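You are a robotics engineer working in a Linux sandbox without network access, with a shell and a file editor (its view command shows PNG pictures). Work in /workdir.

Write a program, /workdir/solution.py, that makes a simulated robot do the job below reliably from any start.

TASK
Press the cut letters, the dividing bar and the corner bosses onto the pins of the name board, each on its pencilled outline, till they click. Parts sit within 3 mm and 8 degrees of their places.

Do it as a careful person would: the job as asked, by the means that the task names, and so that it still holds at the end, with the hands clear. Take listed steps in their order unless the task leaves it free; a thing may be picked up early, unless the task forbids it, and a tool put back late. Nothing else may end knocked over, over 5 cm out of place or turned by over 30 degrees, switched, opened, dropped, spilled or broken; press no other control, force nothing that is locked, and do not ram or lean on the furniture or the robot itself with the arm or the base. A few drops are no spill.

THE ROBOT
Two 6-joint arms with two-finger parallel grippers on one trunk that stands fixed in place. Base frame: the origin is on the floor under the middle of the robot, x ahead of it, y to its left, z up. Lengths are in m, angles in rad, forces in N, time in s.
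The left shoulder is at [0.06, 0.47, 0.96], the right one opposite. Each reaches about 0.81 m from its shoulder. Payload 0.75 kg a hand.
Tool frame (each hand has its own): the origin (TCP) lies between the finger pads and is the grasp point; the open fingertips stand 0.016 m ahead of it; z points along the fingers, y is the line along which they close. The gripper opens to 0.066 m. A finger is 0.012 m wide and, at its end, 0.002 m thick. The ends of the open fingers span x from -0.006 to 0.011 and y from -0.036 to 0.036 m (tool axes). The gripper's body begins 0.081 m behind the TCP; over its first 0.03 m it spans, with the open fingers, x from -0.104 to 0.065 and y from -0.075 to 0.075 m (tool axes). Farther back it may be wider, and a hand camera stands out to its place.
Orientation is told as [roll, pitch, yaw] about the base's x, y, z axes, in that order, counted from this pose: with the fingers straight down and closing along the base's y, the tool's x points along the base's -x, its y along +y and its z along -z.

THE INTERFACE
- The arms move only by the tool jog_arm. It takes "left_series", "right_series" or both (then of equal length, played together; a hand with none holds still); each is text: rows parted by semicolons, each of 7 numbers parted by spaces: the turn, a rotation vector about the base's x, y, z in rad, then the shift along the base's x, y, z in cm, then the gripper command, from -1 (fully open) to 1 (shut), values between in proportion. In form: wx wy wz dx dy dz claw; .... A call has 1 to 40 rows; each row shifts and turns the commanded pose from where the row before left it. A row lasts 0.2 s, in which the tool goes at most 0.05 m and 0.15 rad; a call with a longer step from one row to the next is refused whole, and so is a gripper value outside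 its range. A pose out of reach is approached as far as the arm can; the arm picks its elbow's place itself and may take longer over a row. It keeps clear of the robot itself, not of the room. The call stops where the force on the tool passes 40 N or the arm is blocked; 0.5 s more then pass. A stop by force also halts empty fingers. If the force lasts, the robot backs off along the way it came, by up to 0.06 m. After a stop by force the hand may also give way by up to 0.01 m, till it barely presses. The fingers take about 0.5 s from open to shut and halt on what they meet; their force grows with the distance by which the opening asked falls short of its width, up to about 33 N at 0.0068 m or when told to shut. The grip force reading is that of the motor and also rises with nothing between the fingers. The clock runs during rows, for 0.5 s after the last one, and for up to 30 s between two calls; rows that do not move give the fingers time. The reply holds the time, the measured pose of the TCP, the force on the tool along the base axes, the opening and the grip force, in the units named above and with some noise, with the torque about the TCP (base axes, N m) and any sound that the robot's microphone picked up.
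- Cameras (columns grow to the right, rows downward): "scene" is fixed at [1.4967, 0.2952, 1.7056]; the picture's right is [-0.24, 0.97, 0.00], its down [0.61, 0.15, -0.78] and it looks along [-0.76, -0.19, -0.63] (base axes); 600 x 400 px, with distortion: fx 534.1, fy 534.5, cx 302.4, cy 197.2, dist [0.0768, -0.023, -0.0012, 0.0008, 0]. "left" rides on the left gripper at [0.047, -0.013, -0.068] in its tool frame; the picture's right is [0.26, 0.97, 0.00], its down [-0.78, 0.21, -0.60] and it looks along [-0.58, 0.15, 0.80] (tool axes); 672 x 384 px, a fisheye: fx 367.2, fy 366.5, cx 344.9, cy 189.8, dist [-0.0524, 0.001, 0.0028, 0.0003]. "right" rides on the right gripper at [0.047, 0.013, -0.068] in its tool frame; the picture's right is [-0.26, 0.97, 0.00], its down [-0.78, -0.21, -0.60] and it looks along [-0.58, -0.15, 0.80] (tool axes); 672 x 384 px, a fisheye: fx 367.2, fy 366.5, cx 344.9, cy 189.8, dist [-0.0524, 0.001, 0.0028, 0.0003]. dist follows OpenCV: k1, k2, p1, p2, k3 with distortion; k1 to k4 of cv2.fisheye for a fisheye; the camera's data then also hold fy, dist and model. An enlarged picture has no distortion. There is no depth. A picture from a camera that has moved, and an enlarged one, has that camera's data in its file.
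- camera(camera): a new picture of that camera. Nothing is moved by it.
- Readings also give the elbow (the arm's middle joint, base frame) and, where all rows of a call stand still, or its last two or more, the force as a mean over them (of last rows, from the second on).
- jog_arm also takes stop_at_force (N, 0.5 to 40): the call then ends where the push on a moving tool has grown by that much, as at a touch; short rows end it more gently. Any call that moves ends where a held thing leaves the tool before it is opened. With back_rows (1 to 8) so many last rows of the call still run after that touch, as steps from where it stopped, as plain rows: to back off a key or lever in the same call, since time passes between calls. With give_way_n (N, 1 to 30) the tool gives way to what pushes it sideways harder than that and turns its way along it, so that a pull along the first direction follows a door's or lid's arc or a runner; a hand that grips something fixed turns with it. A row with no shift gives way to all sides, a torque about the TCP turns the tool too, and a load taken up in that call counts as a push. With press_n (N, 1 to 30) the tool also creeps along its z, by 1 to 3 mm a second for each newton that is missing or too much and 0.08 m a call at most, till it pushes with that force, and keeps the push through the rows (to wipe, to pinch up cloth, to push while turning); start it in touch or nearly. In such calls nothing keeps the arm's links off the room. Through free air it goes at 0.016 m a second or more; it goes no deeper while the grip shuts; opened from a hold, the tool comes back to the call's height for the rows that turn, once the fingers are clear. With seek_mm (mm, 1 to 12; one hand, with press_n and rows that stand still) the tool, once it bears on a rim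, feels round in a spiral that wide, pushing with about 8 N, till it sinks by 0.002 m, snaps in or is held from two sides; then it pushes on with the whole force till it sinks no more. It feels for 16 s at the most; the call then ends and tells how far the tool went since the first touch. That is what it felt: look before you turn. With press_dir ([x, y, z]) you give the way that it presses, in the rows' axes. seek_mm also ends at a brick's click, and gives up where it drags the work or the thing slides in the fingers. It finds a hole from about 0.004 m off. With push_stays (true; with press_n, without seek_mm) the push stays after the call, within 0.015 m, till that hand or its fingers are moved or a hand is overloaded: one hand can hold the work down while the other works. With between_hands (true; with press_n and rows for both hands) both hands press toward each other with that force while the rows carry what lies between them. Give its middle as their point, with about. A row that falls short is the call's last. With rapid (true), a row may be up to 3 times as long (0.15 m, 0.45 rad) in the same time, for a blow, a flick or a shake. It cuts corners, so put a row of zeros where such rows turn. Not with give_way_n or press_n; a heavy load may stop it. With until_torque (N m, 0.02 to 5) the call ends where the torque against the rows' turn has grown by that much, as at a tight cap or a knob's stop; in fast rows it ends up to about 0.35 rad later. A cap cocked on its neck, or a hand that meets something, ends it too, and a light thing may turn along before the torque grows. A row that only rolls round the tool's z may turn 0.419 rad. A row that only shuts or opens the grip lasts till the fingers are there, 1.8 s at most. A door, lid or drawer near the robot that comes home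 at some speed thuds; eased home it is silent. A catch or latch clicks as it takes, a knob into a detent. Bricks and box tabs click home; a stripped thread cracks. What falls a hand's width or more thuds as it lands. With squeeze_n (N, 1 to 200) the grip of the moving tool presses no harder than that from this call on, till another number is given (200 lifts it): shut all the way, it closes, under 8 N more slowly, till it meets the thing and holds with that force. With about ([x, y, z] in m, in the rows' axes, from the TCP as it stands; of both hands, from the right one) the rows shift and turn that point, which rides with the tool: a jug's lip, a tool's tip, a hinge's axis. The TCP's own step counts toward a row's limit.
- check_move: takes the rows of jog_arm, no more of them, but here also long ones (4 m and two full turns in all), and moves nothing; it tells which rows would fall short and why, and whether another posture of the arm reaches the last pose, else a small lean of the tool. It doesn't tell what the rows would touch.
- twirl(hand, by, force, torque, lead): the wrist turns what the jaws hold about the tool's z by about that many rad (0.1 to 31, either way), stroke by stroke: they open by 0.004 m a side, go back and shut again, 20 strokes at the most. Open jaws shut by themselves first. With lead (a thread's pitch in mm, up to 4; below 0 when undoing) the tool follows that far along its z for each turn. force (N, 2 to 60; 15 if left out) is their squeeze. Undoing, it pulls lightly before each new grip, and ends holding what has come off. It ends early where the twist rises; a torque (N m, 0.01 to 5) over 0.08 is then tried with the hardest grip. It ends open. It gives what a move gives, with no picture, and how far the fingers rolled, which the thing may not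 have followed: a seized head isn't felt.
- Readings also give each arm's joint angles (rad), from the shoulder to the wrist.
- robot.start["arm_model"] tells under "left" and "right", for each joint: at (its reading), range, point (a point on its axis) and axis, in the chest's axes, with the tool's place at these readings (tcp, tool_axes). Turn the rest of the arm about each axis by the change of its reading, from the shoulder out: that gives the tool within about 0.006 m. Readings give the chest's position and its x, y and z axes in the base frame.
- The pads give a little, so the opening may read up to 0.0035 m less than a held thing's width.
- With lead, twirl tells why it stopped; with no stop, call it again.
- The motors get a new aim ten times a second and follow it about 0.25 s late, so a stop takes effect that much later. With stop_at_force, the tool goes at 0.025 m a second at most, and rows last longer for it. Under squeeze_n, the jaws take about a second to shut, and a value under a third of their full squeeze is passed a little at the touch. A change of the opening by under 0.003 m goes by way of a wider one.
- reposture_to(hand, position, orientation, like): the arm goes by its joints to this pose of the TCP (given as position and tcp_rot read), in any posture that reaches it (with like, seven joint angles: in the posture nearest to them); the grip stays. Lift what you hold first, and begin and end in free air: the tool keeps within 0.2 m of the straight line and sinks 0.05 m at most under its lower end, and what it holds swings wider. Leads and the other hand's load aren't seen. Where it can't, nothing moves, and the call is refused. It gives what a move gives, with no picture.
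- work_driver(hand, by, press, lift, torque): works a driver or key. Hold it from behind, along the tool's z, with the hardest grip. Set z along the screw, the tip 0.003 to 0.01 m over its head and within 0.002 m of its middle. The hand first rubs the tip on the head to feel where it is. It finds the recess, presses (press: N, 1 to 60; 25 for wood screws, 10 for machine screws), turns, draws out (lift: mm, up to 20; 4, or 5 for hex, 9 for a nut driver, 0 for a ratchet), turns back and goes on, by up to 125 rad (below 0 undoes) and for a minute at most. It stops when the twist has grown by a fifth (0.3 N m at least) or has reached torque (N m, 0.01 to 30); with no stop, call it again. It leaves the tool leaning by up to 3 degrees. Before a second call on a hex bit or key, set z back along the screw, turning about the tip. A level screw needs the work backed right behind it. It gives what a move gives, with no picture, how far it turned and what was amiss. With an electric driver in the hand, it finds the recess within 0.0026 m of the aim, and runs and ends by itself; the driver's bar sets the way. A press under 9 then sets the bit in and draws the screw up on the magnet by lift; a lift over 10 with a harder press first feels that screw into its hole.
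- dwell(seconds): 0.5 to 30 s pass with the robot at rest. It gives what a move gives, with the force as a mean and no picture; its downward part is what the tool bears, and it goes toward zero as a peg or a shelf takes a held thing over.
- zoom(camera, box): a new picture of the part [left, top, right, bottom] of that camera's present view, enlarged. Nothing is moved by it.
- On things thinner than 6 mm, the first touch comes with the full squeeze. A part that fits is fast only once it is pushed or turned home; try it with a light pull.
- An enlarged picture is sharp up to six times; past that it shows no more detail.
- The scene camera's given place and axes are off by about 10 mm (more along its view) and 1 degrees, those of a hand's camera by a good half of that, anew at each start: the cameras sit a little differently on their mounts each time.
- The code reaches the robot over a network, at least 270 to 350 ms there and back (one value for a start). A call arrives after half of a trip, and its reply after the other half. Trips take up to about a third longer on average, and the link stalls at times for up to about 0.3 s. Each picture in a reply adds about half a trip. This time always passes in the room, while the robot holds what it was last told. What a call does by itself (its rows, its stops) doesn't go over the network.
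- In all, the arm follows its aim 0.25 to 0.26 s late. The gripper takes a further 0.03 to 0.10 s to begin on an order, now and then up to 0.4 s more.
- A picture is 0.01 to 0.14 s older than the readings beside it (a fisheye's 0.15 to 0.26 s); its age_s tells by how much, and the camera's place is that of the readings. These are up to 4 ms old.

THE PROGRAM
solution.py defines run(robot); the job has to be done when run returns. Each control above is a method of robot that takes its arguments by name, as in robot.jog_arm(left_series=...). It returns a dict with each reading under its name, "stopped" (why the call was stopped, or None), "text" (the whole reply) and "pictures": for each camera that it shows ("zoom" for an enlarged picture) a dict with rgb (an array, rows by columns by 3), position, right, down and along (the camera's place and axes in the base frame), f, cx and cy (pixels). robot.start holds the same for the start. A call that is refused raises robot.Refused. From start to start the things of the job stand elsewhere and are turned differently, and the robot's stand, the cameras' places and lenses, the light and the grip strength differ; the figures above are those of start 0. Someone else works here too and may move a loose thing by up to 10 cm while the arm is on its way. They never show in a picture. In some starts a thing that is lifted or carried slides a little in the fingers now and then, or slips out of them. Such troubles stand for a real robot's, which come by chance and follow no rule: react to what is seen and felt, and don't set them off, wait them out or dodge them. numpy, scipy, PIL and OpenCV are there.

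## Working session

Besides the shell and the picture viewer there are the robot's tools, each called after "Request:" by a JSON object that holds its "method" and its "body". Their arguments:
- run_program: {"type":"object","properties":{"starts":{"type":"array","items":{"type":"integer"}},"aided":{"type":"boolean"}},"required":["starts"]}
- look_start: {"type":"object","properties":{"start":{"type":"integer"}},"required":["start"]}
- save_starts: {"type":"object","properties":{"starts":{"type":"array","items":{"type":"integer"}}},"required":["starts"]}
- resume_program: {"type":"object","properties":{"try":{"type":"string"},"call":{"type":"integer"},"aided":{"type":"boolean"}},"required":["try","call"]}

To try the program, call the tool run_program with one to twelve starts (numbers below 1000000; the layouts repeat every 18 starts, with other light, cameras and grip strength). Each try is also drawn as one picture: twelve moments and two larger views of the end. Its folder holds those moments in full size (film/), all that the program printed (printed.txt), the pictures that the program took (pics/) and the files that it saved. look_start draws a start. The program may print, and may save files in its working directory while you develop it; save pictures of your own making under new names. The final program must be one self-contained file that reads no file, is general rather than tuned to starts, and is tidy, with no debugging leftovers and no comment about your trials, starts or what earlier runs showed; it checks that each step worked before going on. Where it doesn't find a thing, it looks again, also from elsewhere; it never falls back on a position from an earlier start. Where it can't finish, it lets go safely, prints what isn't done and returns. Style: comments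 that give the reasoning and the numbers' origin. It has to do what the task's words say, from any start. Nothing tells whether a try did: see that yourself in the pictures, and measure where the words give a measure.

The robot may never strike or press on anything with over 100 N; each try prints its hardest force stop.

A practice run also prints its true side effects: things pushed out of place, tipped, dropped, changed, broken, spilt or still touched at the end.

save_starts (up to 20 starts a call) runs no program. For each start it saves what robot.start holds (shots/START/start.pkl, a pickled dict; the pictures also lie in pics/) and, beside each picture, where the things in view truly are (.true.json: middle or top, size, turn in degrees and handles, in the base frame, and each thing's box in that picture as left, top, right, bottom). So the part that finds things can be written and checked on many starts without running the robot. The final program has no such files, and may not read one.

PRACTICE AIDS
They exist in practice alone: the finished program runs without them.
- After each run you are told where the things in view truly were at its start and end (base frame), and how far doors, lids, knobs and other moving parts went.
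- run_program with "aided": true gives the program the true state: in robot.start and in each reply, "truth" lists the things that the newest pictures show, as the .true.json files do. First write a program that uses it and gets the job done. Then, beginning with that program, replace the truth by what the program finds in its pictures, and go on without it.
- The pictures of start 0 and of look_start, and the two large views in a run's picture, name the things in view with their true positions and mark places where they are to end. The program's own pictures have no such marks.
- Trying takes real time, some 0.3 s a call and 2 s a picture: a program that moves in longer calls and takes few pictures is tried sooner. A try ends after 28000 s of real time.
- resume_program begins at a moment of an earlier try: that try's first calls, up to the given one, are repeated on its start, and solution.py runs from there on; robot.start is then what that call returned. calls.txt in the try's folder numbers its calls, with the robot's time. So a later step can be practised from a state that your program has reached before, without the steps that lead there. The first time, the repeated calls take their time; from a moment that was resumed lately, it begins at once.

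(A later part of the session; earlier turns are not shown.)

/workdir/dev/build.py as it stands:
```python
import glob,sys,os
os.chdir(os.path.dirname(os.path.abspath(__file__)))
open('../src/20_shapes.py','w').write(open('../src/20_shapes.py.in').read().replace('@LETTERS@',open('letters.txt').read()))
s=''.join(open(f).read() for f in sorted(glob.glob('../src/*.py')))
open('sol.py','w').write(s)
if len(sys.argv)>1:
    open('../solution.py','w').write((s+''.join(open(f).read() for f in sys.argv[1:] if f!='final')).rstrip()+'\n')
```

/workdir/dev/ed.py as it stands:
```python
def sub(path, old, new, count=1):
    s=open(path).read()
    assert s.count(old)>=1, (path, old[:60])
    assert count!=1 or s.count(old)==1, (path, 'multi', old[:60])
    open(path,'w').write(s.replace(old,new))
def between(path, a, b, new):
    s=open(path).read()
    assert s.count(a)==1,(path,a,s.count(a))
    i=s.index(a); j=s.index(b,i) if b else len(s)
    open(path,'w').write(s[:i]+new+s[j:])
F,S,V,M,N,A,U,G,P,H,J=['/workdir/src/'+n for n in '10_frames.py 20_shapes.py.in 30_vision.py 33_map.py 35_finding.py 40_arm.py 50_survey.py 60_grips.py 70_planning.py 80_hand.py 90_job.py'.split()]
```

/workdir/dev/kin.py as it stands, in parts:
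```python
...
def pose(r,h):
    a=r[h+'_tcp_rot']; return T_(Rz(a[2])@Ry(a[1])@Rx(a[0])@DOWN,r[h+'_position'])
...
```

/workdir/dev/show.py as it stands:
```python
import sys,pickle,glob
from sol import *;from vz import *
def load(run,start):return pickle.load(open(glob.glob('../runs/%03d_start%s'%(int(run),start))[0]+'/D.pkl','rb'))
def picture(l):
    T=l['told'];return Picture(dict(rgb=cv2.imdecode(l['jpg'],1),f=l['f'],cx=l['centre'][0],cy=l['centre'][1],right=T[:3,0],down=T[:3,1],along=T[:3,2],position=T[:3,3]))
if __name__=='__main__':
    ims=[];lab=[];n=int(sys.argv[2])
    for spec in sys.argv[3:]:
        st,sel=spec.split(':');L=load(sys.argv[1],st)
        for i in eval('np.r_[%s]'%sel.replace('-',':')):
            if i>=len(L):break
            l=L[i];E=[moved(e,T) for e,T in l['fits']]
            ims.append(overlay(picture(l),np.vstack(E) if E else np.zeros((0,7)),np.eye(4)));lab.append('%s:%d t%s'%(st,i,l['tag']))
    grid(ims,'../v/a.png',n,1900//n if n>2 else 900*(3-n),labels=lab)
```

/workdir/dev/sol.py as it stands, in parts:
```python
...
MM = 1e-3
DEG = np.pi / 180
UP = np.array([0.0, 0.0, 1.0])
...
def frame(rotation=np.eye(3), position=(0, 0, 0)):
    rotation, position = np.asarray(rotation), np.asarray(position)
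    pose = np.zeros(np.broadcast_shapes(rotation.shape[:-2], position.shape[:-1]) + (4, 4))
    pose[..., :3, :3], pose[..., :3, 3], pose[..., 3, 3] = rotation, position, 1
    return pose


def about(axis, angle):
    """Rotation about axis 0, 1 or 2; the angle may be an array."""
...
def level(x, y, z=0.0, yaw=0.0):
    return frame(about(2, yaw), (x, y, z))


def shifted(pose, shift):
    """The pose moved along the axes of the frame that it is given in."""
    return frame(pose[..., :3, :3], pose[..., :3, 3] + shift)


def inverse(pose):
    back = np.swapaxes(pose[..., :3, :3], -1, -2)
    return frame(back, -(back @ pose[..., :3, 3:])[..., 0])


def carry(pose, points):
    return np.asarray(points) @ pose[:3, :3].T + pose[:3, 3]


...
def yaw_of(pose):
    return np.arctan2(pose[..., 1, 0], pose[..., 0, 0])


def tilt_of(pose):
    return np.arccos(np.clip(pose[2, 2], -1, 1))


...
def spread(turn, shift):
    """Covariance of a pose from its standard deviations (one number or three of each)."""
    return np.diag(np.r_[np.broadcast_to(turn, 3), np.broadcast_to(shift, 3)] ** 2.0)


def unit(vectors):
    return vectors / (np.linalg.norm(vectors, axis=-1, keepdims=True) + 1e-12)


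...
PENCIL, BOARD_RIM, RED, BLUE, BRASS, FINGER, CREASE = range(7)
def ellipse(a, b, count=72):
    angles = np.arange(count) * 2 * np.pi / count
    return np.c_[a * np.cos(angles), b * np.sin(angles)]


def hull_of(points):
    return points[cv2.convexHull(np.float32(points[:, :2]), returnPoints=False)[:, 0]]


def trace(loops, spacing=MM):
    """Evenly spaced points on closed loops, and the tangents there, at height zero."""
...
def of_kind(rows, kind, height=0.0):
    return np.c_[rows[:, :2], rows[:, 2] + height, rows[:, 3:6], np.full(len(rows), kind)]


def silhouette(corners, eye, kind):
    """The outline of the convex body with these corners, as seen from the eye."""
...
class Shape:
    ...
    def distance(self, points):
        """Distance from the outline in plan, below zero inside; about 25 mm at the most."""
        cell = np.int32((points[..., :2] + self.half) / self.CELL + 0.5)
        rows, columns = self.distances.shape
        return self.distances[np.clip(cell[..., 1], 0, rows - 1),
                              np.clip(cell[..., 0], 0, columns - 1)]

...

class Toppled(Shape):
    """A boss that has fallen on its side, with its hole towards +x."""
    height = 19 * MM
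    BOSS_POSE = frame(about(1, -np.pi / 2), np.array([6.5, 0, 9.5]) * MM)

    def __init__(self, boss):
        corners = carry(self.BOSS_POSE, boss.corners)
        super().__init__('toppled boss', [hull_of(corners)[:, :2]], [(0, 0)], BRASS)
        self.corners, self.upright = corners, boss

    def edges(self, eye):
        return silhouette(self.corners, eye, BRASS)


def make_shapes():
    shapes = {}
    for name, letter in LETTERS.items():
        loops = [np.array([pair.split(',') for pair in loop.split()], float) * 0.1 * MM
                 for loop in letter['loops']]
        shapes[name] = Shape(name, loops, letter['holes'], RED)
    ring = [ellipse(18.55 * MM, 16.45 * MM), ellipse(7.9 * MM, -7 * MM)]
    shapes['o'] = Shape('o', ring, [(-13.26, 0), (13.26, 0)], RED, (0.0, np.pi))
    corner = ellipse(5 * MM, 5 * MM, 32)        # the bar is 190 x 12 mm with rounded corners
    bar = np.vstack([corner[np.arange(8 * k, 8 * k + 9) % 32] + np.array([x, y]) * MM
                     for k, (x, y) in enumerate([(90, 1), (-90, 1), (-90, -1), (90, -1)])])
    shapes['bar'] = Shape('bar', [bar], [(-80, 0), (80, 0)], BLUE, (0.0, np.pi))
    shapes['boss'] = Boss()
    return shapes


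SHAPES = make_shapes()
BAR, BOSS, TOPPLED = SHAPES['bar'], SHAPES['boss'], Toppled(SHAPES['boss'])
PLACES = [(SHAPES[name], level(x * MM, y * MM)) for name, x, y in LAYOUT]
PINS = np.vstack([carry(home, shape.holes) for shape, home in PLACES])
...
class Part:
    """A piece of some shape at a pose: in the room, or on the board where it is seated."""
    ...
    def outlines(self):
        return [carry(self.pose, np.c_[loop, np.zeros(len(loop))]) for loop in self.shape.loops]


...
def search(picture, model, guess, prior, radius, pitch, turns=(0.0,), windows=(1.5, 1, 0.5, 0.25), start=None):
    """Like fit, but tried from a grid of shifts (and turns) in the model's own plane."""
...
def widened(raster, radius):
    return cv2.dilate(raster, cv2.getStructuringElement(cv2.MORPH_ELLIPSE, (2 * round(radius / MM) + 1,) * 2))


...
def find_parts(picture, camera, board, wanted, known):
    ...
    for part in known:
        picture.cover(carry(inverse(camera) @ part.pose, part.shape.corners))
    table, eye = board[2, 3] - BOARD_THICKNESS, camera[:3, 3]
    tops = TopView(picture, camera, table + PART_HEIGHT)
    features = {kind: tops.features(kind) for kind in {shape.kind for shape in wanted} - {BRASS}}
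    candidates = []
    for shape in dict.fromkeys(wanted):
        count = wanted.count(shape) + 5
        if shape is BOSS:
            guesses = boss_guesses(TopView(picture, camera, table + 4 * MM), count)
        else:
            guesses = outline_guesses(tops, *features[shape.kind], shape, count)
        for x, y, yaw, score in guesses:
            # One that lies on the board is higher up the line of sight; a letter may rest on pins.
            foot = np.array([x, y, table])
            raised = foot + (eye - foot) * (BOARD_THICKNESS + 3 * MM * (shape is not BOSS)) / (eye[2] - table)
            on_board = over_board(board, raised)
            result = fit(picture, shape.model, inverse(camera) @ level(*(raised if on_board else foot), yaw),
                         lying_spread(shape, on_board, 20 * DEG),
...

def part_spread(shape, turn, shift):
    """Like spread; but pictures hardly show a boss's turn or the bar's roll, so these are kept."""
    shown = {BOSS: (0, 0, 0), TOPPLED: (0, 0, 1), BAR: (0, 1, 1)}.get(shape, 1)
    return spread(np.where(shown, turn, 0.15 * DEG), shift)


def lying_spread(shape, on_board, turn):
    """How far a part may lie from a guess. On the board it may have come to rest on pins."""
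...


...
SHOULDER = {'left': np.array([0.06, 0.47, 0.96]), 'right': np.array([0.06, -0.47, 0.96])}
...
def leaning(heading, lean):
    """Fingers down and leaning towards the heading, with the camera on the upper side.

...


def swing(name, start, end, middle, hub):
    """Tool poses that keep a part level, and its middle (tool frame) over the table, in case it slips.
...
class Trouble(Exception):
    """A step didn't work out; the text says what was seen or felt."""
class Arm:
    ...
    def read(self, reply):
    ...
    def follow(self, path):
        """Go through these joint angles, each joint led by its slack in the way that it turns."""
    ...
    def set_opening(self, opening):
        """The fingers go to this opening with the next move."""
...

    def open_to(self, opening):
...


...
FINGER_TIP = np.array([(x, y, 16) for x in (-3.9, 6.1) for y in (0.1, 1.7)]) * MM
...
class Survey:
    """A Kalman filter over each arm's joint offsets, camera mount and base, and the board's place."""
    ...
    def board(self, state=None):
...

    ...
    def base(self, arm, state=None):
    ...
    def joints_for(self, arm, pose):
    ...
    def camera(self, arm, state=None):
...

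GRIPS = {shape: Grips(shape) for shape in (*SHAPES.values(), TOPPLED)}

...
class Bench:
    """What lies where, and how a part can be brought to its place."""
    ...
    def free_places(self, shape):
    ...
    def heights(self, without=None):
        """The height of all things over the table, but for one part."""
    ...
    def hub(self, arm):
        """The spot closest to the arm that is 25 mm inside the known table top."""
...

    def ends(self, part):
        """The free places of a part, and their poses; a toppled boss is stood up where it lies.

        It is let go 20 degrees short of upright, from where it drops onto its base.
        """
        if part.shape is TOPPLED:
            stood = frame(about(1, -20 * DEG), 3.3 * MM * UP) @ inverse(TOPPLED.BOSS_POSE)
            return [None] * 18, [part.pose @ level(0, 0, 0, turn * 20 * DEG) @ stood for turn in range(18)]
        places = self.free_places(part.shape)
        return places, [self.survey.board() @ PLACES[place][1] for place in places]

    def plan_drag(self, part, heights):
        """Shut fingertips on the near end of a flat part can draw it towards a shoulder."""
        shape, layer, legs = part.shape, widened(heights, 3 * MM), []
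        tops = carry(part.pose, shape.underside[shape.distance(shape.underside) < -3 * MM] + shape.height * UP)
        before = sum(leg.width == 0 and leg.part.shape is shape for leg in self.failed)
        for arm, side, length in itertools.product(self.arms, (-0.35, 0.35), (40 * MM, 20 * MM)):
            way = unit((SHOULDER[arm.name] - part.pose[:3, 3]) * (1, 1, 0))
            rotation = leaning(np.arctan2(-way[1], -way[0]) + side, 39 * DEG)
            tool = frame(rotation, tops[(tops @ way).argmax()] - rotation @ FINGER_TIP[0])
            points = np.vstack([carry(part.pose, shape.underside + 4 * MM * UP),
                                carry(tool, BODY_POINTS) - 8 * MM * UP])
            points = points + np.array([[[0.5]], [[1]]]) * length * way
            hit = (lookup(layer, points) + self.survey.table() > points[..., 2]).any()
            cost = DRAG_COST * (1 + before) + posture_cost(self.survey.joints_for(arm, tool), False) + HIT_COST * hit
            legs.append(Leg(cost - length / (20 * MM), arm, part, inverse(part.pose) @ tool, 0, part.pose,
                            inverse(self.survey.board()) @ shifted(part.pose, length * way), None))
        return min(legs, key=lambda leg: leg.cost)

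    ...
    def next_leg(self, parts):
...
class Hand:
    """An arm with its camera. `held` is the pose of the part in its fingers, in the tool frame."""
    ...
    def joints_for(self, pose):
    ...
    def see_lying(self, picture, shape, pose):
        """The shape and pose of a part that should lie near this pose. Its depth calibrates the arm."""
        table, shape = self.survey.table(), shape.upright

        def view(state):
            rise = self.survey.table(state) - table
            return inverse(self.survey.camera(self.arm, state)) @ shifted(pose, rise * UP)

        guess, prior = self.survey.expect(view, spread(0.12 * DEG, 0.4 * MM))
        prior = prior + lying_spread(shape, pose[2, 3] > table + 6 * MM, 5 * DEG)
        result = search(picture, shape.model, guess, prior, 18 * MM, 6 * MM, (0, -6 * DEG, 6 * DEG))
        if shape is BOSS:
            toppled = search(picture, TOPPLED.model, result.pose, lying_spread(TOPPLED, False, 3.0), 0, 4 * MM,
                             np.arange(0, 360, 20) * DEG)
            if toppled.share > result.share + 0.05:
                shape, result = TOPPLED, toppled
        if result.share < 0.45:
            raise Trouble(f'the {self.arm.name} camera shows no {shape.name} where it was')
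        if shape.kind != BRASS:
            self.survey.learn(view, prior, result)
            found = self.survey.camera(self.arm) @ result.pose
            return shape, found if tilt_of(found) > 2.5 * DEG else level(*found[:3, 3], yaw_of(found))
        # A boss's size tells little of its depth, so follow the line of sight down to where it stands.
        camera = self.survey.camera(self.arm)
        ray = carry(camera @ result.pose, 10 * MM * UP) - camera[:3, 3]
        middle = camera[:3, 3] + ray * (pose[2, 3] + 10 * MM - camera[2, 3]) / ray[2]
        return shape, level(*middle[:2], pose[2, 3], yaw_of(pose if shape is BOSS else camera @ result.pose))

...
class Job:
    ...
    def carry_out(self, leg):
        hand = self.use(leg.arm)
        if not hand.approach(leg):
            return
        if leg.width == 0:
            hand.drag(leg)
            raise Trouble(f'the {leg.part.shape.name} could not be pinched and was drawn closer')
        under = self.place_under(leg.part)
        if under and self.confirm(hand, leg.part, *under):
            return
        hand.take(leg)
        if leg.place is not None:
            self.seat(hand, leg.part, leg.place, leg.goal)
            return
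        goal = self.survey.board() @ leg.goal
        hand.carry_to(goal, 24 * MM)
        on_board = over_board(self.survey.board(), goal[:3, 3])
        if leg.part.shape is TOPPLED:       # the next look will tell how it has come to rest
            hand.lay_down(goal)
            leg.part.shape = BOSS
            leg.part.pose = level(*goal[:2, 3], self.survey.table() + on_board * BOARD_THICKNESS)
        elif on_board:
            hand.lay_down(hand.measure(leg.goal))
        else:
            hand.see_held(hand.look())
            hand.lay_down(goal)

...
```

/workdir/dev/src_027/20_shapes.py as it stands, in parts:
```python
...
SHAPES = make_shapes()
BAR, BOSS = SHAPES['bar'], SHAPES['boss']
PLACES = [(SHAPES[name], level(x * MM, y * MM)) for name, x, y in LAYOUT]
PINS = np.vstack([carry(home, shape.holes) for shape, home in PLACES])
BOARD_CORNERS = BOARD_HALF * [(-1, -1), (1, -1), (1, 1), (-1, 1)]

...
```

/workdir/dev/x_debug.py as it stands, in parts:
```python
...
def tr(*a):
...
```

View /workdir/v/a.png

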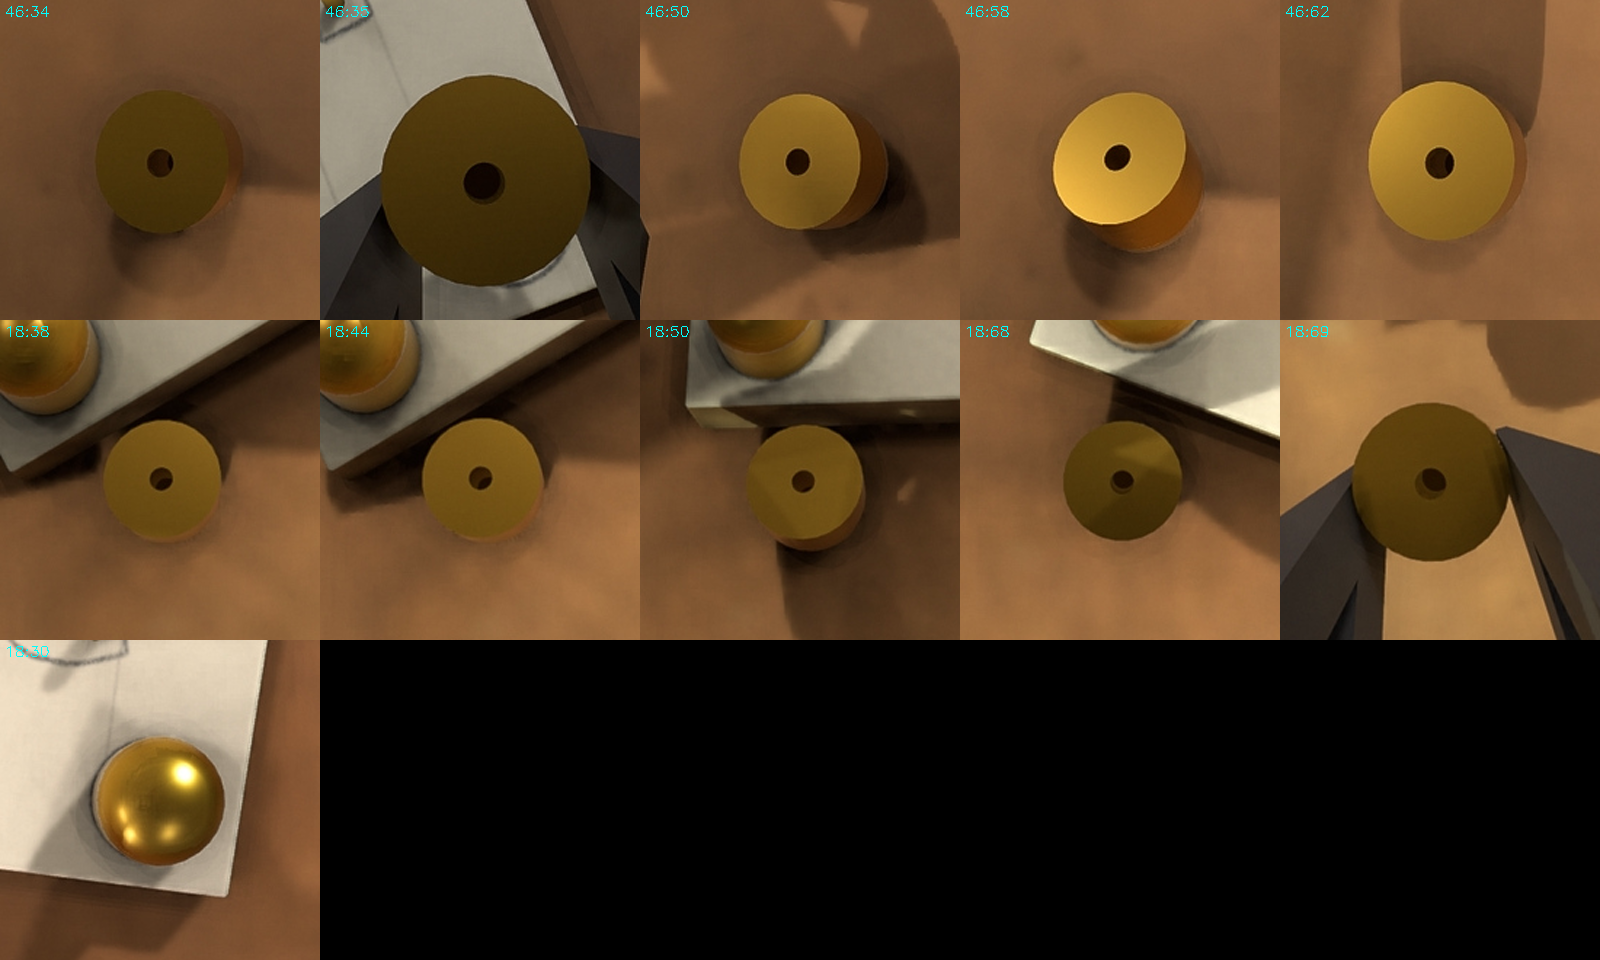

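```bash
cd /workdir; cat src/30_vision.py | sed -n 1,190p; cat src/33_map.py | sed -n 1,40p
```

```text
# ---------------------------------------------------------------------------------------------
# Seeing: the edges that a model should show are looked for in a picture, and its pose is fitted.
# ---------------------------------------------------------------------------------------------

class Picture:
    """An enlarged picture, which is a plain pinhole view."""

    def __init__(self, data):
        self.rgb = np.float32(data['rgb'])
        self.f, self.centre = data['f'], np.array([data['cx'], data['cy']])
        self.told = camera_pose(data)
        self.blind = np.zeros(self.rgb.shape[:2], np.uint8)

    def project(self, points):
        """Pixels of points given in the camera's frame."""
        return points[..., :2] / np.maximum(points[..., 2:], 1e-3) * self.f + self.centre

    def colours(self, pixels):
        """Colours at an (n, m, 2) array of pixels; NaN outside the picture."""
        return cv2.remap(self.rgb, np.float32(np.clip(pixels, -9, 9999)), None, cv2.INTER_LINEAR,
                         borderMode=cv2.BORDER_CONSTANT, borderValue=(np.nan,) * 3)

    def holds(self, pixels, border=3):
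        size = np.array(self.rgb.shape[1::-1])
        column, row = np.moveaxis(np.int32(np.clip(pixels, 0, size - 1)), -1, 0)
        return ((pixels >= border) & (pixels < size - border)).all(-1) & (self.blind[row, column] == 0)

    def cover(self, corners):
        """Leave out what lies behind the convex body with these corners (camera's frame)."""
        hull = cv2.convexHull(np.int32(np.clip(self.project(corners), -5000, 5000)))
        cv2.fillConvexPoly(self.blind, hull, 1)


def enlarge(robot, camera, middle, half):
    """The zoom tool's reply for a window of the undistorted view, in units of the focal length."""
    lens = robot.start['pictures'][camera]
    height, width = lens['rgb'].shape[:2]
    corners = np.array(middle) + np.outer((-1, 1), (half, half * (1 if camera != 'scene' else 2 / 3)))
    radius, k = np.linalg.norm(corners, axis=1, keepdims=True) + 1e-9, lens['dist']
    bent = np.arctan(radius) if lens['model'] == 'fisheye' else radius
    pixels = (corners / radius * bent * (1 + k[0] * bent ** 2 + k[1] * bent ** 4) * lens['f']
              + (lens['cx'], lens['cy']))
    box = np.clip(pixels, [(0, 0), (20, 20)], [(width - 20, height - 20), (width, height)])
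    return robot.zoom(camera=camera, box=[int(round(value)) for value in box.ravel()])


def camera_pose(data):
    u, _, v = np.linalg.svd(np.column_stack([data['right'], data['down'], data['along']]))
    return frame(u @ v, data['position'])


# Colour measures that don't depend on brightness. Typical values of redness: letter 0.5, letter
# in glare 0 to 0.3, table 0.04, board -0.05. Of brassiness: boss 0.6, table 0.2, board 0.06.
def redness(c):
    return (c[..., 0] - 2 * c[..., 1] + c[..., 2]) / (c.sum(-1) + 30)


def blueness(c):
    return (c[..., 2] - c[..., 0]) / (c.sum(-1) + 30)


def brassiness(c):
    return (c[..., 1] - c[..., 2]) / (c[..., 1] + c[..., 2] + 20)


def paleness(c):
    return c.min(-1) / (c.max(-1) + 15)


def plausibility(kind, inner, outer):
    """How well the colours on the two sides of an edge suit its kind (0 to 1)."""
    bright_in, bright_out = inner.mean(-1), outer.mean(-1)
    if kind == PENCIL:
        return (ramp(np.minimum(paleness(inner), paleness(outer)), 0.5, 0.65)
                * ramp(np.minimum(bright_in, bright_out), 65, 90))
    if kind == BOARD_RIM:
        return (ramp(paleness(inner), 0.5, 0.65) * ramp(bright_in - bright_out, 5, 25)
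                * ramp(paleness(inner) - paleness(outer), 0.02, 0.12))
    if kind == BRASS:
        return ramp(brassiness(inner) - brassiness(outer), 0.03, 0.15)
    if kind == FINGER:
        return ramp(bright_out - bright_in, 8, 30) * ramp(-inner.max(-1), -150, -110)
    glare = ramp(inner.min(-1), 130, 180) * ramp(inner[..., 2] - outer[..., 2], 10, 40)
    if kind == RED:
        return np.maximum(ramp(redness(inner) - redness(outer), 0.02, 0.1), 0.6 * glare)
    if kind == BLUE:
        return np.maximum(ramp(blueness(inner) - blueness(outer), 0.03, 0.12), 0.6 * glare)
    # CREASE: a top face meets its own wall or a hole, both darker and of the part's colour.
    return (ramp(bright_in - bright_out, 2, 10)
            * ramp(np.maximum(redness(outer), blueness(outer)), 0.08, 0.2))


def edge_candidates(picture, pixels, normals, kinds, step):
    """The four likeliest edges along each normal: their offsets (pixels) and weights."""
    ticks = np.arange(-30, 31)
    colours = picture.colours(pixels[:, None] + (normals * step[:, None])[:, None] * ticks[:, None])
    inside = ndimage.minimum_filter1d(np.isfinite(colours[..., 0]), 11, axis=1)
    colours = np.nan_to_num(colours)
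    light = ndimage.gaussian_filter1d(colours.mean(-1), 4, axis=1) + 25
    slope = ndimage.gaussian_filter1d(colours, 1.8, axis=1, order=1) * 4.5
    grey = slope.mean(-1, keepdims=True)
    # Shadows change brightness only, so a change of hue counts for more.
    strength = np.sqrt(0.5 * grey[..., 0] ** 2 + ((slope - grey) ** 2).sum(-1)) / light
    line, brass = kinds == PENCIL, kinds == BRASS
    strength[line] = ndimage.gaussian_filter1d(colours[line].mean(-1), 2, axis=1,
                                               order=2) * 40 / light[line]
    strength[brass] = ndimage.gaussian_filter1d(-brassiness(colours[brass]), 1.8, axis=1,
                                                order=1) * 7
    before, after = np.roll(strength, 1, 1), np.roll(strength, -1, 1)
    weight = ((strength > before) & (strength >= after) & inside) * ramp(strength, 0.05, 0.25)
    weight[:, :5] = weight[:, -5:] = 0
    for kind in np.unique(kinds):
        rows, gap = kinds == kind, 5 if kind == PENCIL else 4
        weight[rows] *= plausibility(kind, np.roll(colours[rows], gap, 1),
                                     np.roll(colours[rows], -gap, 1))
    offset = ticks + (after - before) / (2 * np.maximum(2 * strength - before - after, 1e-6))
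    best = np.argsort(-weight, axis=1)[:, :4]
    return (np.take_along_axis(offset, best, 1) * step[:, None],
            np.take_along_axis(weight, best, 1))


class Fit:
    """A model's pose in a camera's frame, its covariance, and the edges (mm) that bear it out."""

    def __init__(self, pose, cov, found, expected):
        self.pose, self.cov, self.found = pose, cov, found
        self.share = found / max(expected, 1)


def fit(picture, model, guess, prior, windows=(2, 1, 0.5, 0.25), start=None, stride=1):
    """Fit the pose of a model, near a guess whose covariance is `prior`.

    model(pose) gives the edges in view as rows of point, tangent and kind. Each edge point is
    drawn to the picture's edges within a window (mm) that narrows from pass to pass, so clutter
    first averages out and is then left out.
    """
    pose = guess if start is None else start
    stiffness = np.linalg.inv(prior)
    information, found, expected = stiffness, 0.0, 0
    for window in windows:
        edges = model(pose)[::stride]
        if window > 0.6:
            edges = edges[edges[:, 6] != CREASE]
        seen = carry(pose, edges[:, :3])
        keep = picture.holds(picture.project(seen)) & (seen[:, 2] > 0.02)
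        edges, seen = edges[keep], seen[keep]
        if len(edges) < 6:
            return Fit(pose, prior, 0.0, 0)
        pixels, scale = picture.project(seen), picture.f / seen[:, 2]
        along = unit(picture.project(carry(pose, edges[:, :3] + 1e-4 * edges[:, 3:6])) - pixels)
        normals = np.c_[-along[:, 1], along[:, 0]]
        push = np.c_[normals, -(normals * seen[:, :2]).sum(1) / seen[:, 2]] * scale[:, None]
        push = push @ pose[:3, :3]
        jacobian = np.c_[np.cross(edges[:, :3], push), push]
        sigma = np.maximum(window * MM * scale, 0.7)
        step = np.maximum(np.maximum(sigma / 9, 0.5), 0.11 * MM * scale * (edges[:, 6] == PENCIL))
        offsets, weights = edge_candidates(picture, pixels, normals, edges[:, 6], step)
        away, change = change_between(guess, pose), np.zeros(6)
        for _ in range(5):
            near = weights * np.exp(
                -0.5 * ((offsets - (jacobian @ change)[:, None]) / sigma[:, None]) ** 2)
            mass = near.sum(1) + 1e-9
            # Neighbouring points err alike, so each counts as if it were a whole window off.
            trust = mass / (mass + 0.2) / sigma ** 2 * stride
            information = jacobian.T @ (jacobian * trust[:, None]) + stiffness
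            change = np.linalg.solve(information, jacobian.T @ (
                trust * (near * offsets).sum(1) / mass) - stiffness @ away)
        pose = pose @ nudge(change)
        found, expected = np.minimum(mass, 1).sum() * stride, len(edges) * stride
    return Fit(pose, np.linalg.inv(information), found, expected)


def search(picture, model, guess, prior, radius, pitch, turns=(0.0,), windows=(1.5, 1, 0.5, 0.25), start=None):
    """Like fit, but tried from a grid of shifts (and turns) in the model's own plane."""
    ticks = np.arange(-round(radius / pitch), round(radius / pitch) + 1) * pitch
    middle = guess if start is None else start
    starts = [middle @ level(x, y, 0, turn) for x in ticks for y in ticks for turn in turns
              if np.hypot(x, y) <= radius + pitch / 2]
    edges = model(guess)
    stride = max(1, len(edges) // 150)
    rough = [fit(picture, lambda _: edges, guess, prior, (pitch / MM / 2, 1.2), pose, stride)
             for pose in starts]
    rough.sort(key=lambda result: -result.found)
    fine = [fit(picture, model, guess, prior, windows, result.pose) for result in rough[:4]]
    return max(fine, key=lambda result: result.found)


# ---------------------------------------------------------------------------------------------
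# Maps of the bench: rasters over all that the arms can reach, rows along x and columns along y.
# ---------------------------------------------------------------------------------------------

BENCH_LOW, BENCH_HIGH = np.array([0.15, -0.75]), np.array([0.9, 0.85])
MAP_SIZE = tuple(np.int32(np.round((BENCH_HIGH - BENCH_LOW) / MM)))     # one cell is a millimetre


def grid_points(cell, height):
    x, y = np.meshgrid(*(np.arange(a, b - cell / 2, cell) for a, b in zip(BENCH_LOW, BENCH_HIGH)),
                       indexing='ij')
    return np.dstack([x, y, np.full(x.shape, height)])


def lookup(raster, points):
    cell = np.int32((points[..., :2] - BENCH_LOW) / MM + 0.5)
    return raster[np.clip(cell[..., 0], 0, MAP_SIZE[0] - 1), np.clip(cell[..., 1], 0, MAP_SIZE[1] - 1)]


def paint(raster, loops, value):
    cv2.fillPoly(raster, [np.int32((loop[:, :2] - BENCH_LOW)[:, ::-1] / MM * 16) for loop in loops],
                 float(value), shift=4)


def widened(raster, radius):
    return cv2.dilate(raster, cv2.getStructuringElement(cv2.MORPH_ELLIPSE, (2 * round(radius / MM) + 1,) * 2))


def board_outline(board):
    return carry(board, np.c_[BOARD_CORNERS, np.zeros(4)])


def map_clutter(picture, camera, board, parts, table_top):
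    """How high other things stand over the table at the most.

    What hasn't the colour of the known table top is some thing. It can't reach higher than where
    its column still falls inside that patch of the picture. Patches on the robot's side are floor.
    """
    table, cell = board[2, 3] - BOARD_THICKNESS, 4 * MM
    picture.cover(carry(inverse(camera), np.vstack([board_outline(board) - depth * UP
```

```bash
cd /workdir/dev; python3 - <<'E'
from ed import *
import re
for f in (S,V,U):
    s=open(f).read(); s=re.sub(r'\bFINGER\b(?!_)','DARK',s); open(f,'w').write(s)
between(S,'class Toppled(Shape):','def make_shapes','''class Fallen(Shape):
    """A boss that isn't on its base. `boss_pose` is the boss's frame in this shape's frame."""

    def __init__(self, name, boss, boss_pose, turns):
        corners = carry(boss_pose, boss.corners)
        self.height = corners[:, 2].max()
        super().__init__(name, [hull_of(corners)[:, :2]], [(0, 0)], BRASS, turns)
        self.corners, self.upright, self.boss_pose = corners, boss, boss_pose

    def edges(self, eye):
        """Upside down it looks much as it does upright, but for its hole; so that is traced closely."""
        outline = silhouette(self.corners, eye, BRASS)
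        hole = of_kind(trace([ellipse(1.7 * MM, 1.7 * MM)], 0.15 * MM), DARK, self.height)
        return np.vstack([outline, hole]) if self is UPTURNED else outline


''')
sub(S,"BAR, BOSS, TOPPLED = SHAPES['bar'], SHAPES['boss'], Toppled(SHAPES['boss'])\n","""BAR, BOSS = SHAPES['bar'], SHAPES['boss']
TOPPLED = Fallen('toppled boss', BOSS, frame(about(1, -np.pi / 2), np.array([6.5, 0, 9.25]) * MM), (0.0,))
UPTURNED = Fallen('upturned boss', BOSS, frame(about(1, np.pi), BOSS.height * UP), BOSS.turns)
""")
sub(N,"shown = {BOSS: (0, 0, 0), TOPPLED: (0, 0, 1), BAR: (0, 1, 1)}.get(shape, 1)","shown = {BOSS: (0, 0, 0), TOPPLED: (0, 0, 1), UPTURNED: (1, 1, 0), BAR: (0, 1, 1)}.get(shape, 1)")
sub(G,"(*SHAPES.values(), TOPPLED)","(*SHAPES.values(), TOPPLED, UPTURNED)")
E
grep -n "DARK" ../src/*.py ../src/*.in | cut -c1-140; python3 build.py; cat > c5.py <<'E'
from show import *
import re,time
np.set_printoptions(suppress=True,precision=1)
for d in sorted(glob.glob('../runs/02[78]_*')):
    L=pickle.load(open(d+'/D.pkl','rb'));o=''
    for i,l in enumerate(L):
        if 'arm' not in l or l['held'] is not None or not l['fits']:continue
        e,T=l['fits'][0]
        if set(e[:,6])!={4} or l['opening']<.06:continue
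        if len(l['fits'])>1 and set(l['fits'][1][0][:,6])!={4}:continue
        p=picture(l);cam=l['camera'];W=cam@T;tab=l['state'][38]-.012
        z=tab if (W[2,3]<tab+.011 or '028' in d) else tab+.012
        ray=carry(W,.01*UP)-cam[:3,3];m=cam[:3,3]+ray*(z+.01-cam[2,3])/ray[2]
        g=inverse(cam)@level(m[0]+.002,m[1]-.002,z)
        pr=spread(.3*DEG,MM)
        r=search(p,BOSS.model,g,pr+lying_spread(BOSS,False,5*DEG),18*MM,6*MM)
        t=search(p,TOPPLED.model,g,pr+part_spread(TOPPLED,3.0,[8*MM,8*MM,.5*MM]),0,4*MM,np.arange(0,360,20)*DEG,start=r.pose)
        u=search(p,UPTURNED.model,g,pr+part_spread(UPTURNED,20*DEG,[8*MM,8*MM,.5*MM]),6*MM,3*MM,start=r.pose)
        o+=' %d:%.0f/%.0f/%.0f'%(i,r.share*100,t.share*100,u.share*100)
    print(d[8:],o,flush=True)
E
python3 c5.py
```

```text
../src/30_vision.py:81:    if kind == DARK:
../src/50_survey.py:18:    edges = np.vstack([silhouette(finger_corners(opening, side, 30 * MM), eye, DARK)
../src/20_shapes.py.in:21:PENCIL, BOARD_RIM, RED, BLUE, BRASS, DARK, CREASE = range(7)
../src/20_shapes.py.in:154:        hole = of_kind(trace([ellipse(1.7 * MM, 1.7 * MM)], 0.15 * MM), DARK, self.height)
027_start48  69:93/48/32 74:94/47/12 80:96/45/50 85:98/47/50
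027_start49  69:94/47/36 74:91/39/48 79:93/48/48 84:90/40/38
027_start50  74:97/49/27 79:96/41/50 84:89/41/45 90:85/34/43
027_start51  82:86/42/44 91:96/45/51 97:96/41/50 102:85/39/44 111:98/46/52
027_start52  72:87/46/28 79:91/47/48 84:83/37/33 91:84/46/45 94:86/43/44 97:91/43/47 99:90/50/30
027_start53  75:87/46/28 80:89/38/33 85:82/41/16 92:84/44/42
027_start54  74:97/40/51 79:96/50/50 84:96/49/50 89:93/48/50
027_start55  72:92/48/54 77:92/44/47 82:96/49/50 87:93/44/48
027_start64  62:95/48/49 67:95/41/27 72:92/40/28 77:94/47/50
027_start65  73:93/46/49 78:93/44/48 85:89/37/32 87:96/48/50 92:94/44/47
028_start18  12:96/40/37 13:97/44/50 14:93/40/50 15:94/51/46 16:13/15/27 17:28/37/32 18:17/23/10 19:70/49/79 21:95/41/37 26:97/44/29 31:94/48/31 38:59/43/81 39:19/21/36 40:15/14/28 41:9/11/11 42:54/47/70 44:57/42/82 45:13/21/39 46:24/37/24 47:16/20/11 48:54/49/71 50:45/41/76 57:18/22/37 58:30/40/34 59:16/21/11 60:55/46/72 62:50/37/78 63:18/20/4 64:20/21/17 65:15/20/10 66:55/45/72 68:72/37/75 70:80/45/86 73:39/35/81
028_start21  10:96/48/21 11:92/50/49 12:95/41/50 13:90/46/25 15:96/49/23 20:95/47/50 25:41/76/27 26:41/87/32 27:42/81/33 28:42/45/32 29:38/80/24 30:93/46/47 35:44/86/32 36:46/77/22 37:41/73/35 38:94/47/49
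028_start25  18:95/48/31 19:91/44/47 20:93/46/56 21:86/46/44 23:96/50/32 28:91/49/42 35:43/75/27 36:29/56/35 37:39/64/22 38:88/38/46 45:42/78/22 46:51/82/26 47:46/80/22 48:94/45/49
028_start46  12:97/48/30 13:97/47/38 14:89/47/45 15:94/48/52 17:96/47/60 22:98/48/29 29:90/39/10 34:71/47/75 48:27/37/77 50:31/32/74 58:25/37/77 60:26/33/75 62:47/30/70
```

```bash
cd /workdir/dev; python3 - <<'E'
from ed import *
between(H,"        if shape is BOSS:\n            toppled","        if result.share < 0.45:\n            raise Trouble(f'the {self.arm.name} camera shows no {shape.name} where","""        if shape is BOSS:
            shape, result = how_boss_lies(picture, guess, result)
""")
sub(N,"""def part_spread(shape, turn, shift):""","""def how_boss_lies(picture, guess, upright):
    \"\"\"The shape and fit that suit a boss best: it may have fallen over.

    The right shape finds 0.7 to 1 of its edges, a wrong one mostly under 0.6. The rim of the hole
    is faint, so that shape is favoured.
    \"\"\"
    shift = [8 * MM, 8 * MM, MM]
    toppled = search(picture, TOPPLED.model, guess, part_spread(TOPPLED, np.pi, shift), 0, 4 * MM,
                     np.arange(0, 360, 20) * DEG, start=upright.pose)
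    upturned = search(picture, UPTURNED.model, guess, part_spread(UPTURNED, 20 * DEG, shift), 6 * MM, 3 * MM,
                      start=upright.pose)
    shares = upright.share, toppled.share, 1.15 * upturned.share
    return [(BOSS, upright), (TOPPLED, toppled), (UPTURNED, upturned)][np.argmax(shares)]


def part_spread(shape, turn, shift):""")
between(P,"    def ends(self, part):","    def plan_drag",'''    def ends(self, part):
        """The free places of a part, and their poses; a fallen boss is turned where it lies.

        The hand can tip it by 80 degrees at a time. Let go at a tilt of 100 degrees it comes to lie
        on its side, and from 20 degrees it drops onto its base.
        """
        if isinstance(part.shape, Fallen):
            tilt = about(1, (-20 if part.shape is TOPPLED else -100) * DEG)
            end = frame(tilt, -(BOSS.corners @ tilt[2]).min() * UP) @ inverse(part.shape.boss_pose)
            return [None] * 18, [part.pose @ level(0, 0, 0, turn * 20 * DEG) @ end for turn in range(18)]
        places = self.free_places(part.shape)
        return places, [self.survey.board() @ PLACES[place][1] for place in places]

''')
between(P,"    def plan_drag(self, part, heights):","            points = np.vstack([carry(part.pose, shape.underside + 4",'''    def plan_drag(self, part, heights):
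        """Shut fingertips on top of a flat part can draw it towards a shoulder.

        They bear on its near end, but 10 mm inside its hull, or it would tip up.
        """
        shape, layer, legs = part.shape, widened(heights, 3 * MM), []
        tops = carry(part.pose, shape.underside[shape.distance(shape.underside) < -3 * MM] + shape.height * UP)
        hull = np.float32(hull_of(part.outlines()[0])[:, :2])
        before = sum(leg.width == 0 and leg.part.shape is shape for leg in self.failed)
        for arm, side, length in itertools.product(self.arms, (-0.35, 0.35), (40 * MM, 20 * MM)):
            way = unit((SHOULDER[arm.name] - part.pose[:3, 3]) * (1, 1, 0))
            steady = [cv2.pointPolygonTest(hull, point[:2].tolist(), False) for point in tops + 10 * MM * way]
            rotation = leaning(np.arctan2(-way[1], -way[0]) + side, 39 * DEG)
            tool = frame(rotation, tops[(tops @ way + steady).argmax()] - rotation @ FINGER_TIP[0])
''')
sub(J,"        if leg.part.shape is TOPPLED:       # the next","        if isinstance(leg.part.shape, Fallen):      # the next")
E
cat > p10.py <<'E'
import pickle,sys,time
from sol import *
np.set_printoptions(suppress=True,linewidth=200,precision=2)
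class A:
    def __init__(s,n):s.name=n
B,F,H,_,top=pickle.load(open('maps/map28.pkl','rb'))
sv=Survey(None);sv.state[sv.BOARD]=*B[:3,3],yaw_of(B);b=Bench(sv,[A('left'),A('right')])
b.loose=[Part(SHAPES[k],p) for k,p in F];b.clutter=np.float32(H);b.table_top=np.float32(top)
l=b.next_leg([p for p in b.loose if p.shape.name=='ni']);print('ni',l.cost,l.width,l.arm.name,(sv.board()@l.goal)[:3,3]*1e3,sv.joints_for(l.arm,l.start@l.grip))
b.loose=[p for p in b.loose if p.shape is BOSS]
for part in b.loose[:]:
    p0=part.pose;o='%s'%(p0[:2,3]*1e3);t0=time.time()
    for sh,yaw in [(UPTURNED,0),(TOPPLED,0),(TOPPLED,90),(TOPPLED,180)]:
        part.shape=sh;part.pose=level(*p0[:3,3],yaw*DEG)
        leg=b.next_leg([part]);a,z=leg.start@leg.grip,sv.board()@leg.goal@leg.grip
        path=swing(leg.arm.name,shifted(a,.046*UP),shifted(z,.04*UP),inverse(leg.grip)[:3,3],b.hub(leg.arm));q=sv.joints_for(leg.arm,path)
        o+=' %s%s%.0f(%.0f>%.0f n%d j%.2f p%.1f)'%(leg.arm.name[0],'=' if tilt_of(leg.goal)>1 else '>',leg.cost,180-tilt_of(a)/DEG,180-tilt_of(z)/DEG,len(path),np.abs(np.diff(q,axis=0)).max(),q[:,4].min())
    part.shape=BOSS;part.pose=p0;print(o,'%.0fs'%(time.time()-t0))
E
python3 build.py; python3 p10.py
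```

```text
ni 25.266648842325566 0.052919069409487145 left [408.85 273.35 752.  ] [0.58 1.18 0.79 0.52 0.52 2.41]
[381.04 512.07] l=1(39>41 n19 j0.13 p0.7) l>5(30>30 n28 j0.07 p0.6) l=0(30>40 n44 j0.27 p0.3) l=0(30>40 n25 j0.21 p0.6) 11s
[454.92 467.64] l=0(35>45 n21 j0.12 p0.8) l>5(30>30 n28 j0.07 p0.6) l=0(30>40 n40 j0.23 p0.4) l=0(30>40 n25 j0.19 p0.6) 11s
[ 570.45 -100.05] r=1(39>41 n29 j0.11 p0.6) r=0(24>46 n28 j0.10 p0.8) r=1(30>40 n25 j0.10 p0.8) r>5(30>30 n63 j0.10 p0.6) 12s
[394.99 -42.37] r=0(35>45 n28 j0.12 p0.6) r=0(30>40 n44 j0.22 p0.5) r=0(30>40 n48 j0.21 p0.5) r>5(30>30 n28 j0.09 p0.6) 12s
```

```bash
cd /workdir/dev; cat > p11.py <<'E'
import pickle,sys,time
from sol import *
np.set_printoptions(suppress=True,linewidth=200,precision=2)
class A:
    def __init__(s,n):s.name=n
for n,name in((28,'ni'),(18,'o')):
    B,F,H,_,top=pickle.load(open('maps/map%d.pkl'%n,'rb'))
    sv=Survey(None);sv.state[sv.BOARD]=*B[:3,3],yaw_of(B);b=Bench(sv,[A('left'),A('right')])
    b.loose=[Part(SHAPES[k],p) for k,p in F];b.clutter=np.float32(H);b.table_top=np.float32(top)
    part=max([p for p in b.loose if p.shape.name==name],key=lambda p:p.pose[0,3]);heights=b.heights(part)
    d=b.plan_drag(part,heights);print(d.cost,sv.joints_for(d.arm,d.start@d.grip),d.grip[:3,3]*1e3)
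    l=b.next_leg([part]);print(l.cost,l.width,sv.joints_for(l.arm,l.start@l.grip),180-tilt_of(l.grip)/DEG)
E
python3 p11.py
```

```text
inf [0.59 1.21 0.67 0.41 0.67 2.49] [ 4.99 13.68 26.86]
25.266648842325566 0.052919069409487145 [0.58 1.18 0.79 0.52 0.52 2.41] 43.0
inf [0.75 1.42 0.2  0.31 0.9  2.63] [ 3.54 11.47 26.88]
9.883808448739131 0.03701758904417057 [ 0.41  1.15  0.85 -0.16  0.42 -2.93] 43.0
```

```bash
cd /workdir/dev; python3 - <<'E'
from ed import *
between(P,"    def plan_drag(self, part, heights):","            points = np.vstack([carry(part.pose, shape.underside + 4",'''    def plan_drag(self, part, heights):
        """Shut fingertips on the near end of a flat part can draw it towards a shoulder."""
        shape, layer, legs = part.shape, widened(heights, 3 * MM), []
        tops = carry(part.pose, shape.underside[shape.distance(shape.underside) < -3 * MM] + shape.height * UP)
        before = sum(leg.width == 0 and leg.part.shape is shape for leg in self.failed)
        for arm, side, length in itertools.product(self.arms, (-0.35, 0.35), (40 * MM, 20 * MM)):
            way = unit((SHOULDER[arm.name] - part.pose[:3, 3]) * (1, 1, 0))
            rotation = leaning(np.arctan2(-way[1], -way[0]) + side, 39 * DEG)
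            tool = frame(rotation, tops[(tops @ way).argmax()] - rotation @ FINGER_TIP[0])
''')
E
cat > x_drops.py <<'E'

# dev harness: the whole job, with own deliberate drops on the first carry of some parts
import zlib
RNG = np.random.default_rng(0); DROPPED = {}; P_DROP = 0.55
def truth_of(robot):
    t = robot.camera(camera='scene').get('truth') or []
    t = t['things'] if isinstance(t, dict) else t
    return [(k['name'].split()[-1], [round(v * 1e3) for v in k['centre']], k['tilt']) for k in t if k['tilt'] > 1 or k['centre'][2] > 0.762]
_carry0 = Hand.carry_to
def _carry(h, goal, height):
    shape = h.part.shape; follow = h.arm.follow; calls = [0]
    limit = {BOSS: 3, BAR: 2}.get(shape, 1)
    if DROPPED.get(shape, 0) >= limit or isinstance(shape, Fallen) or RNG.random() > (0.8 if shape in (BOSS, BAR) else P_DROP):
        return _carry0(h, goal, height)
    def f(path):
        calls[0] += 1
        if calls[0] != 2 or len(path) < 3: return follow(path)
        DROPPED[shape] = DROPPED.get(shape, 0) + 1
        k = int(len(path) * RNG.uniform(0.45, 1.0)); k = min(max(k, 1), len(path) - 1)
        follow(path[:k]); h.arm.set_opening(h.arm.opening + 8 * MM); follow(path[k:k + 1]); h.arm.open_to(0)
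        tr('DROP', shape.name, truth_of(h.arm.robot))
    h.arm.follow = f
    try: return _carry0(h, goal, height)
    finally: del h.arm.follow
Hand.carry_to = _carry
_run1 = run
def run(robot):
    global RNG
    RNG = np.random.default_rng(zlib.crc32(robot.start['pictures']['scene']['rgb'].tobytes()))
    _run1(robot)
E
python3 build.py x_debug.py x_drops.py; (python3 p6.py "range(18,27)" > p6a.txt 2>&1; python3 p6.py "range(27,36)" >> p6a.txt 2>&1) &
sleep 1
```

```text
(no output)
```

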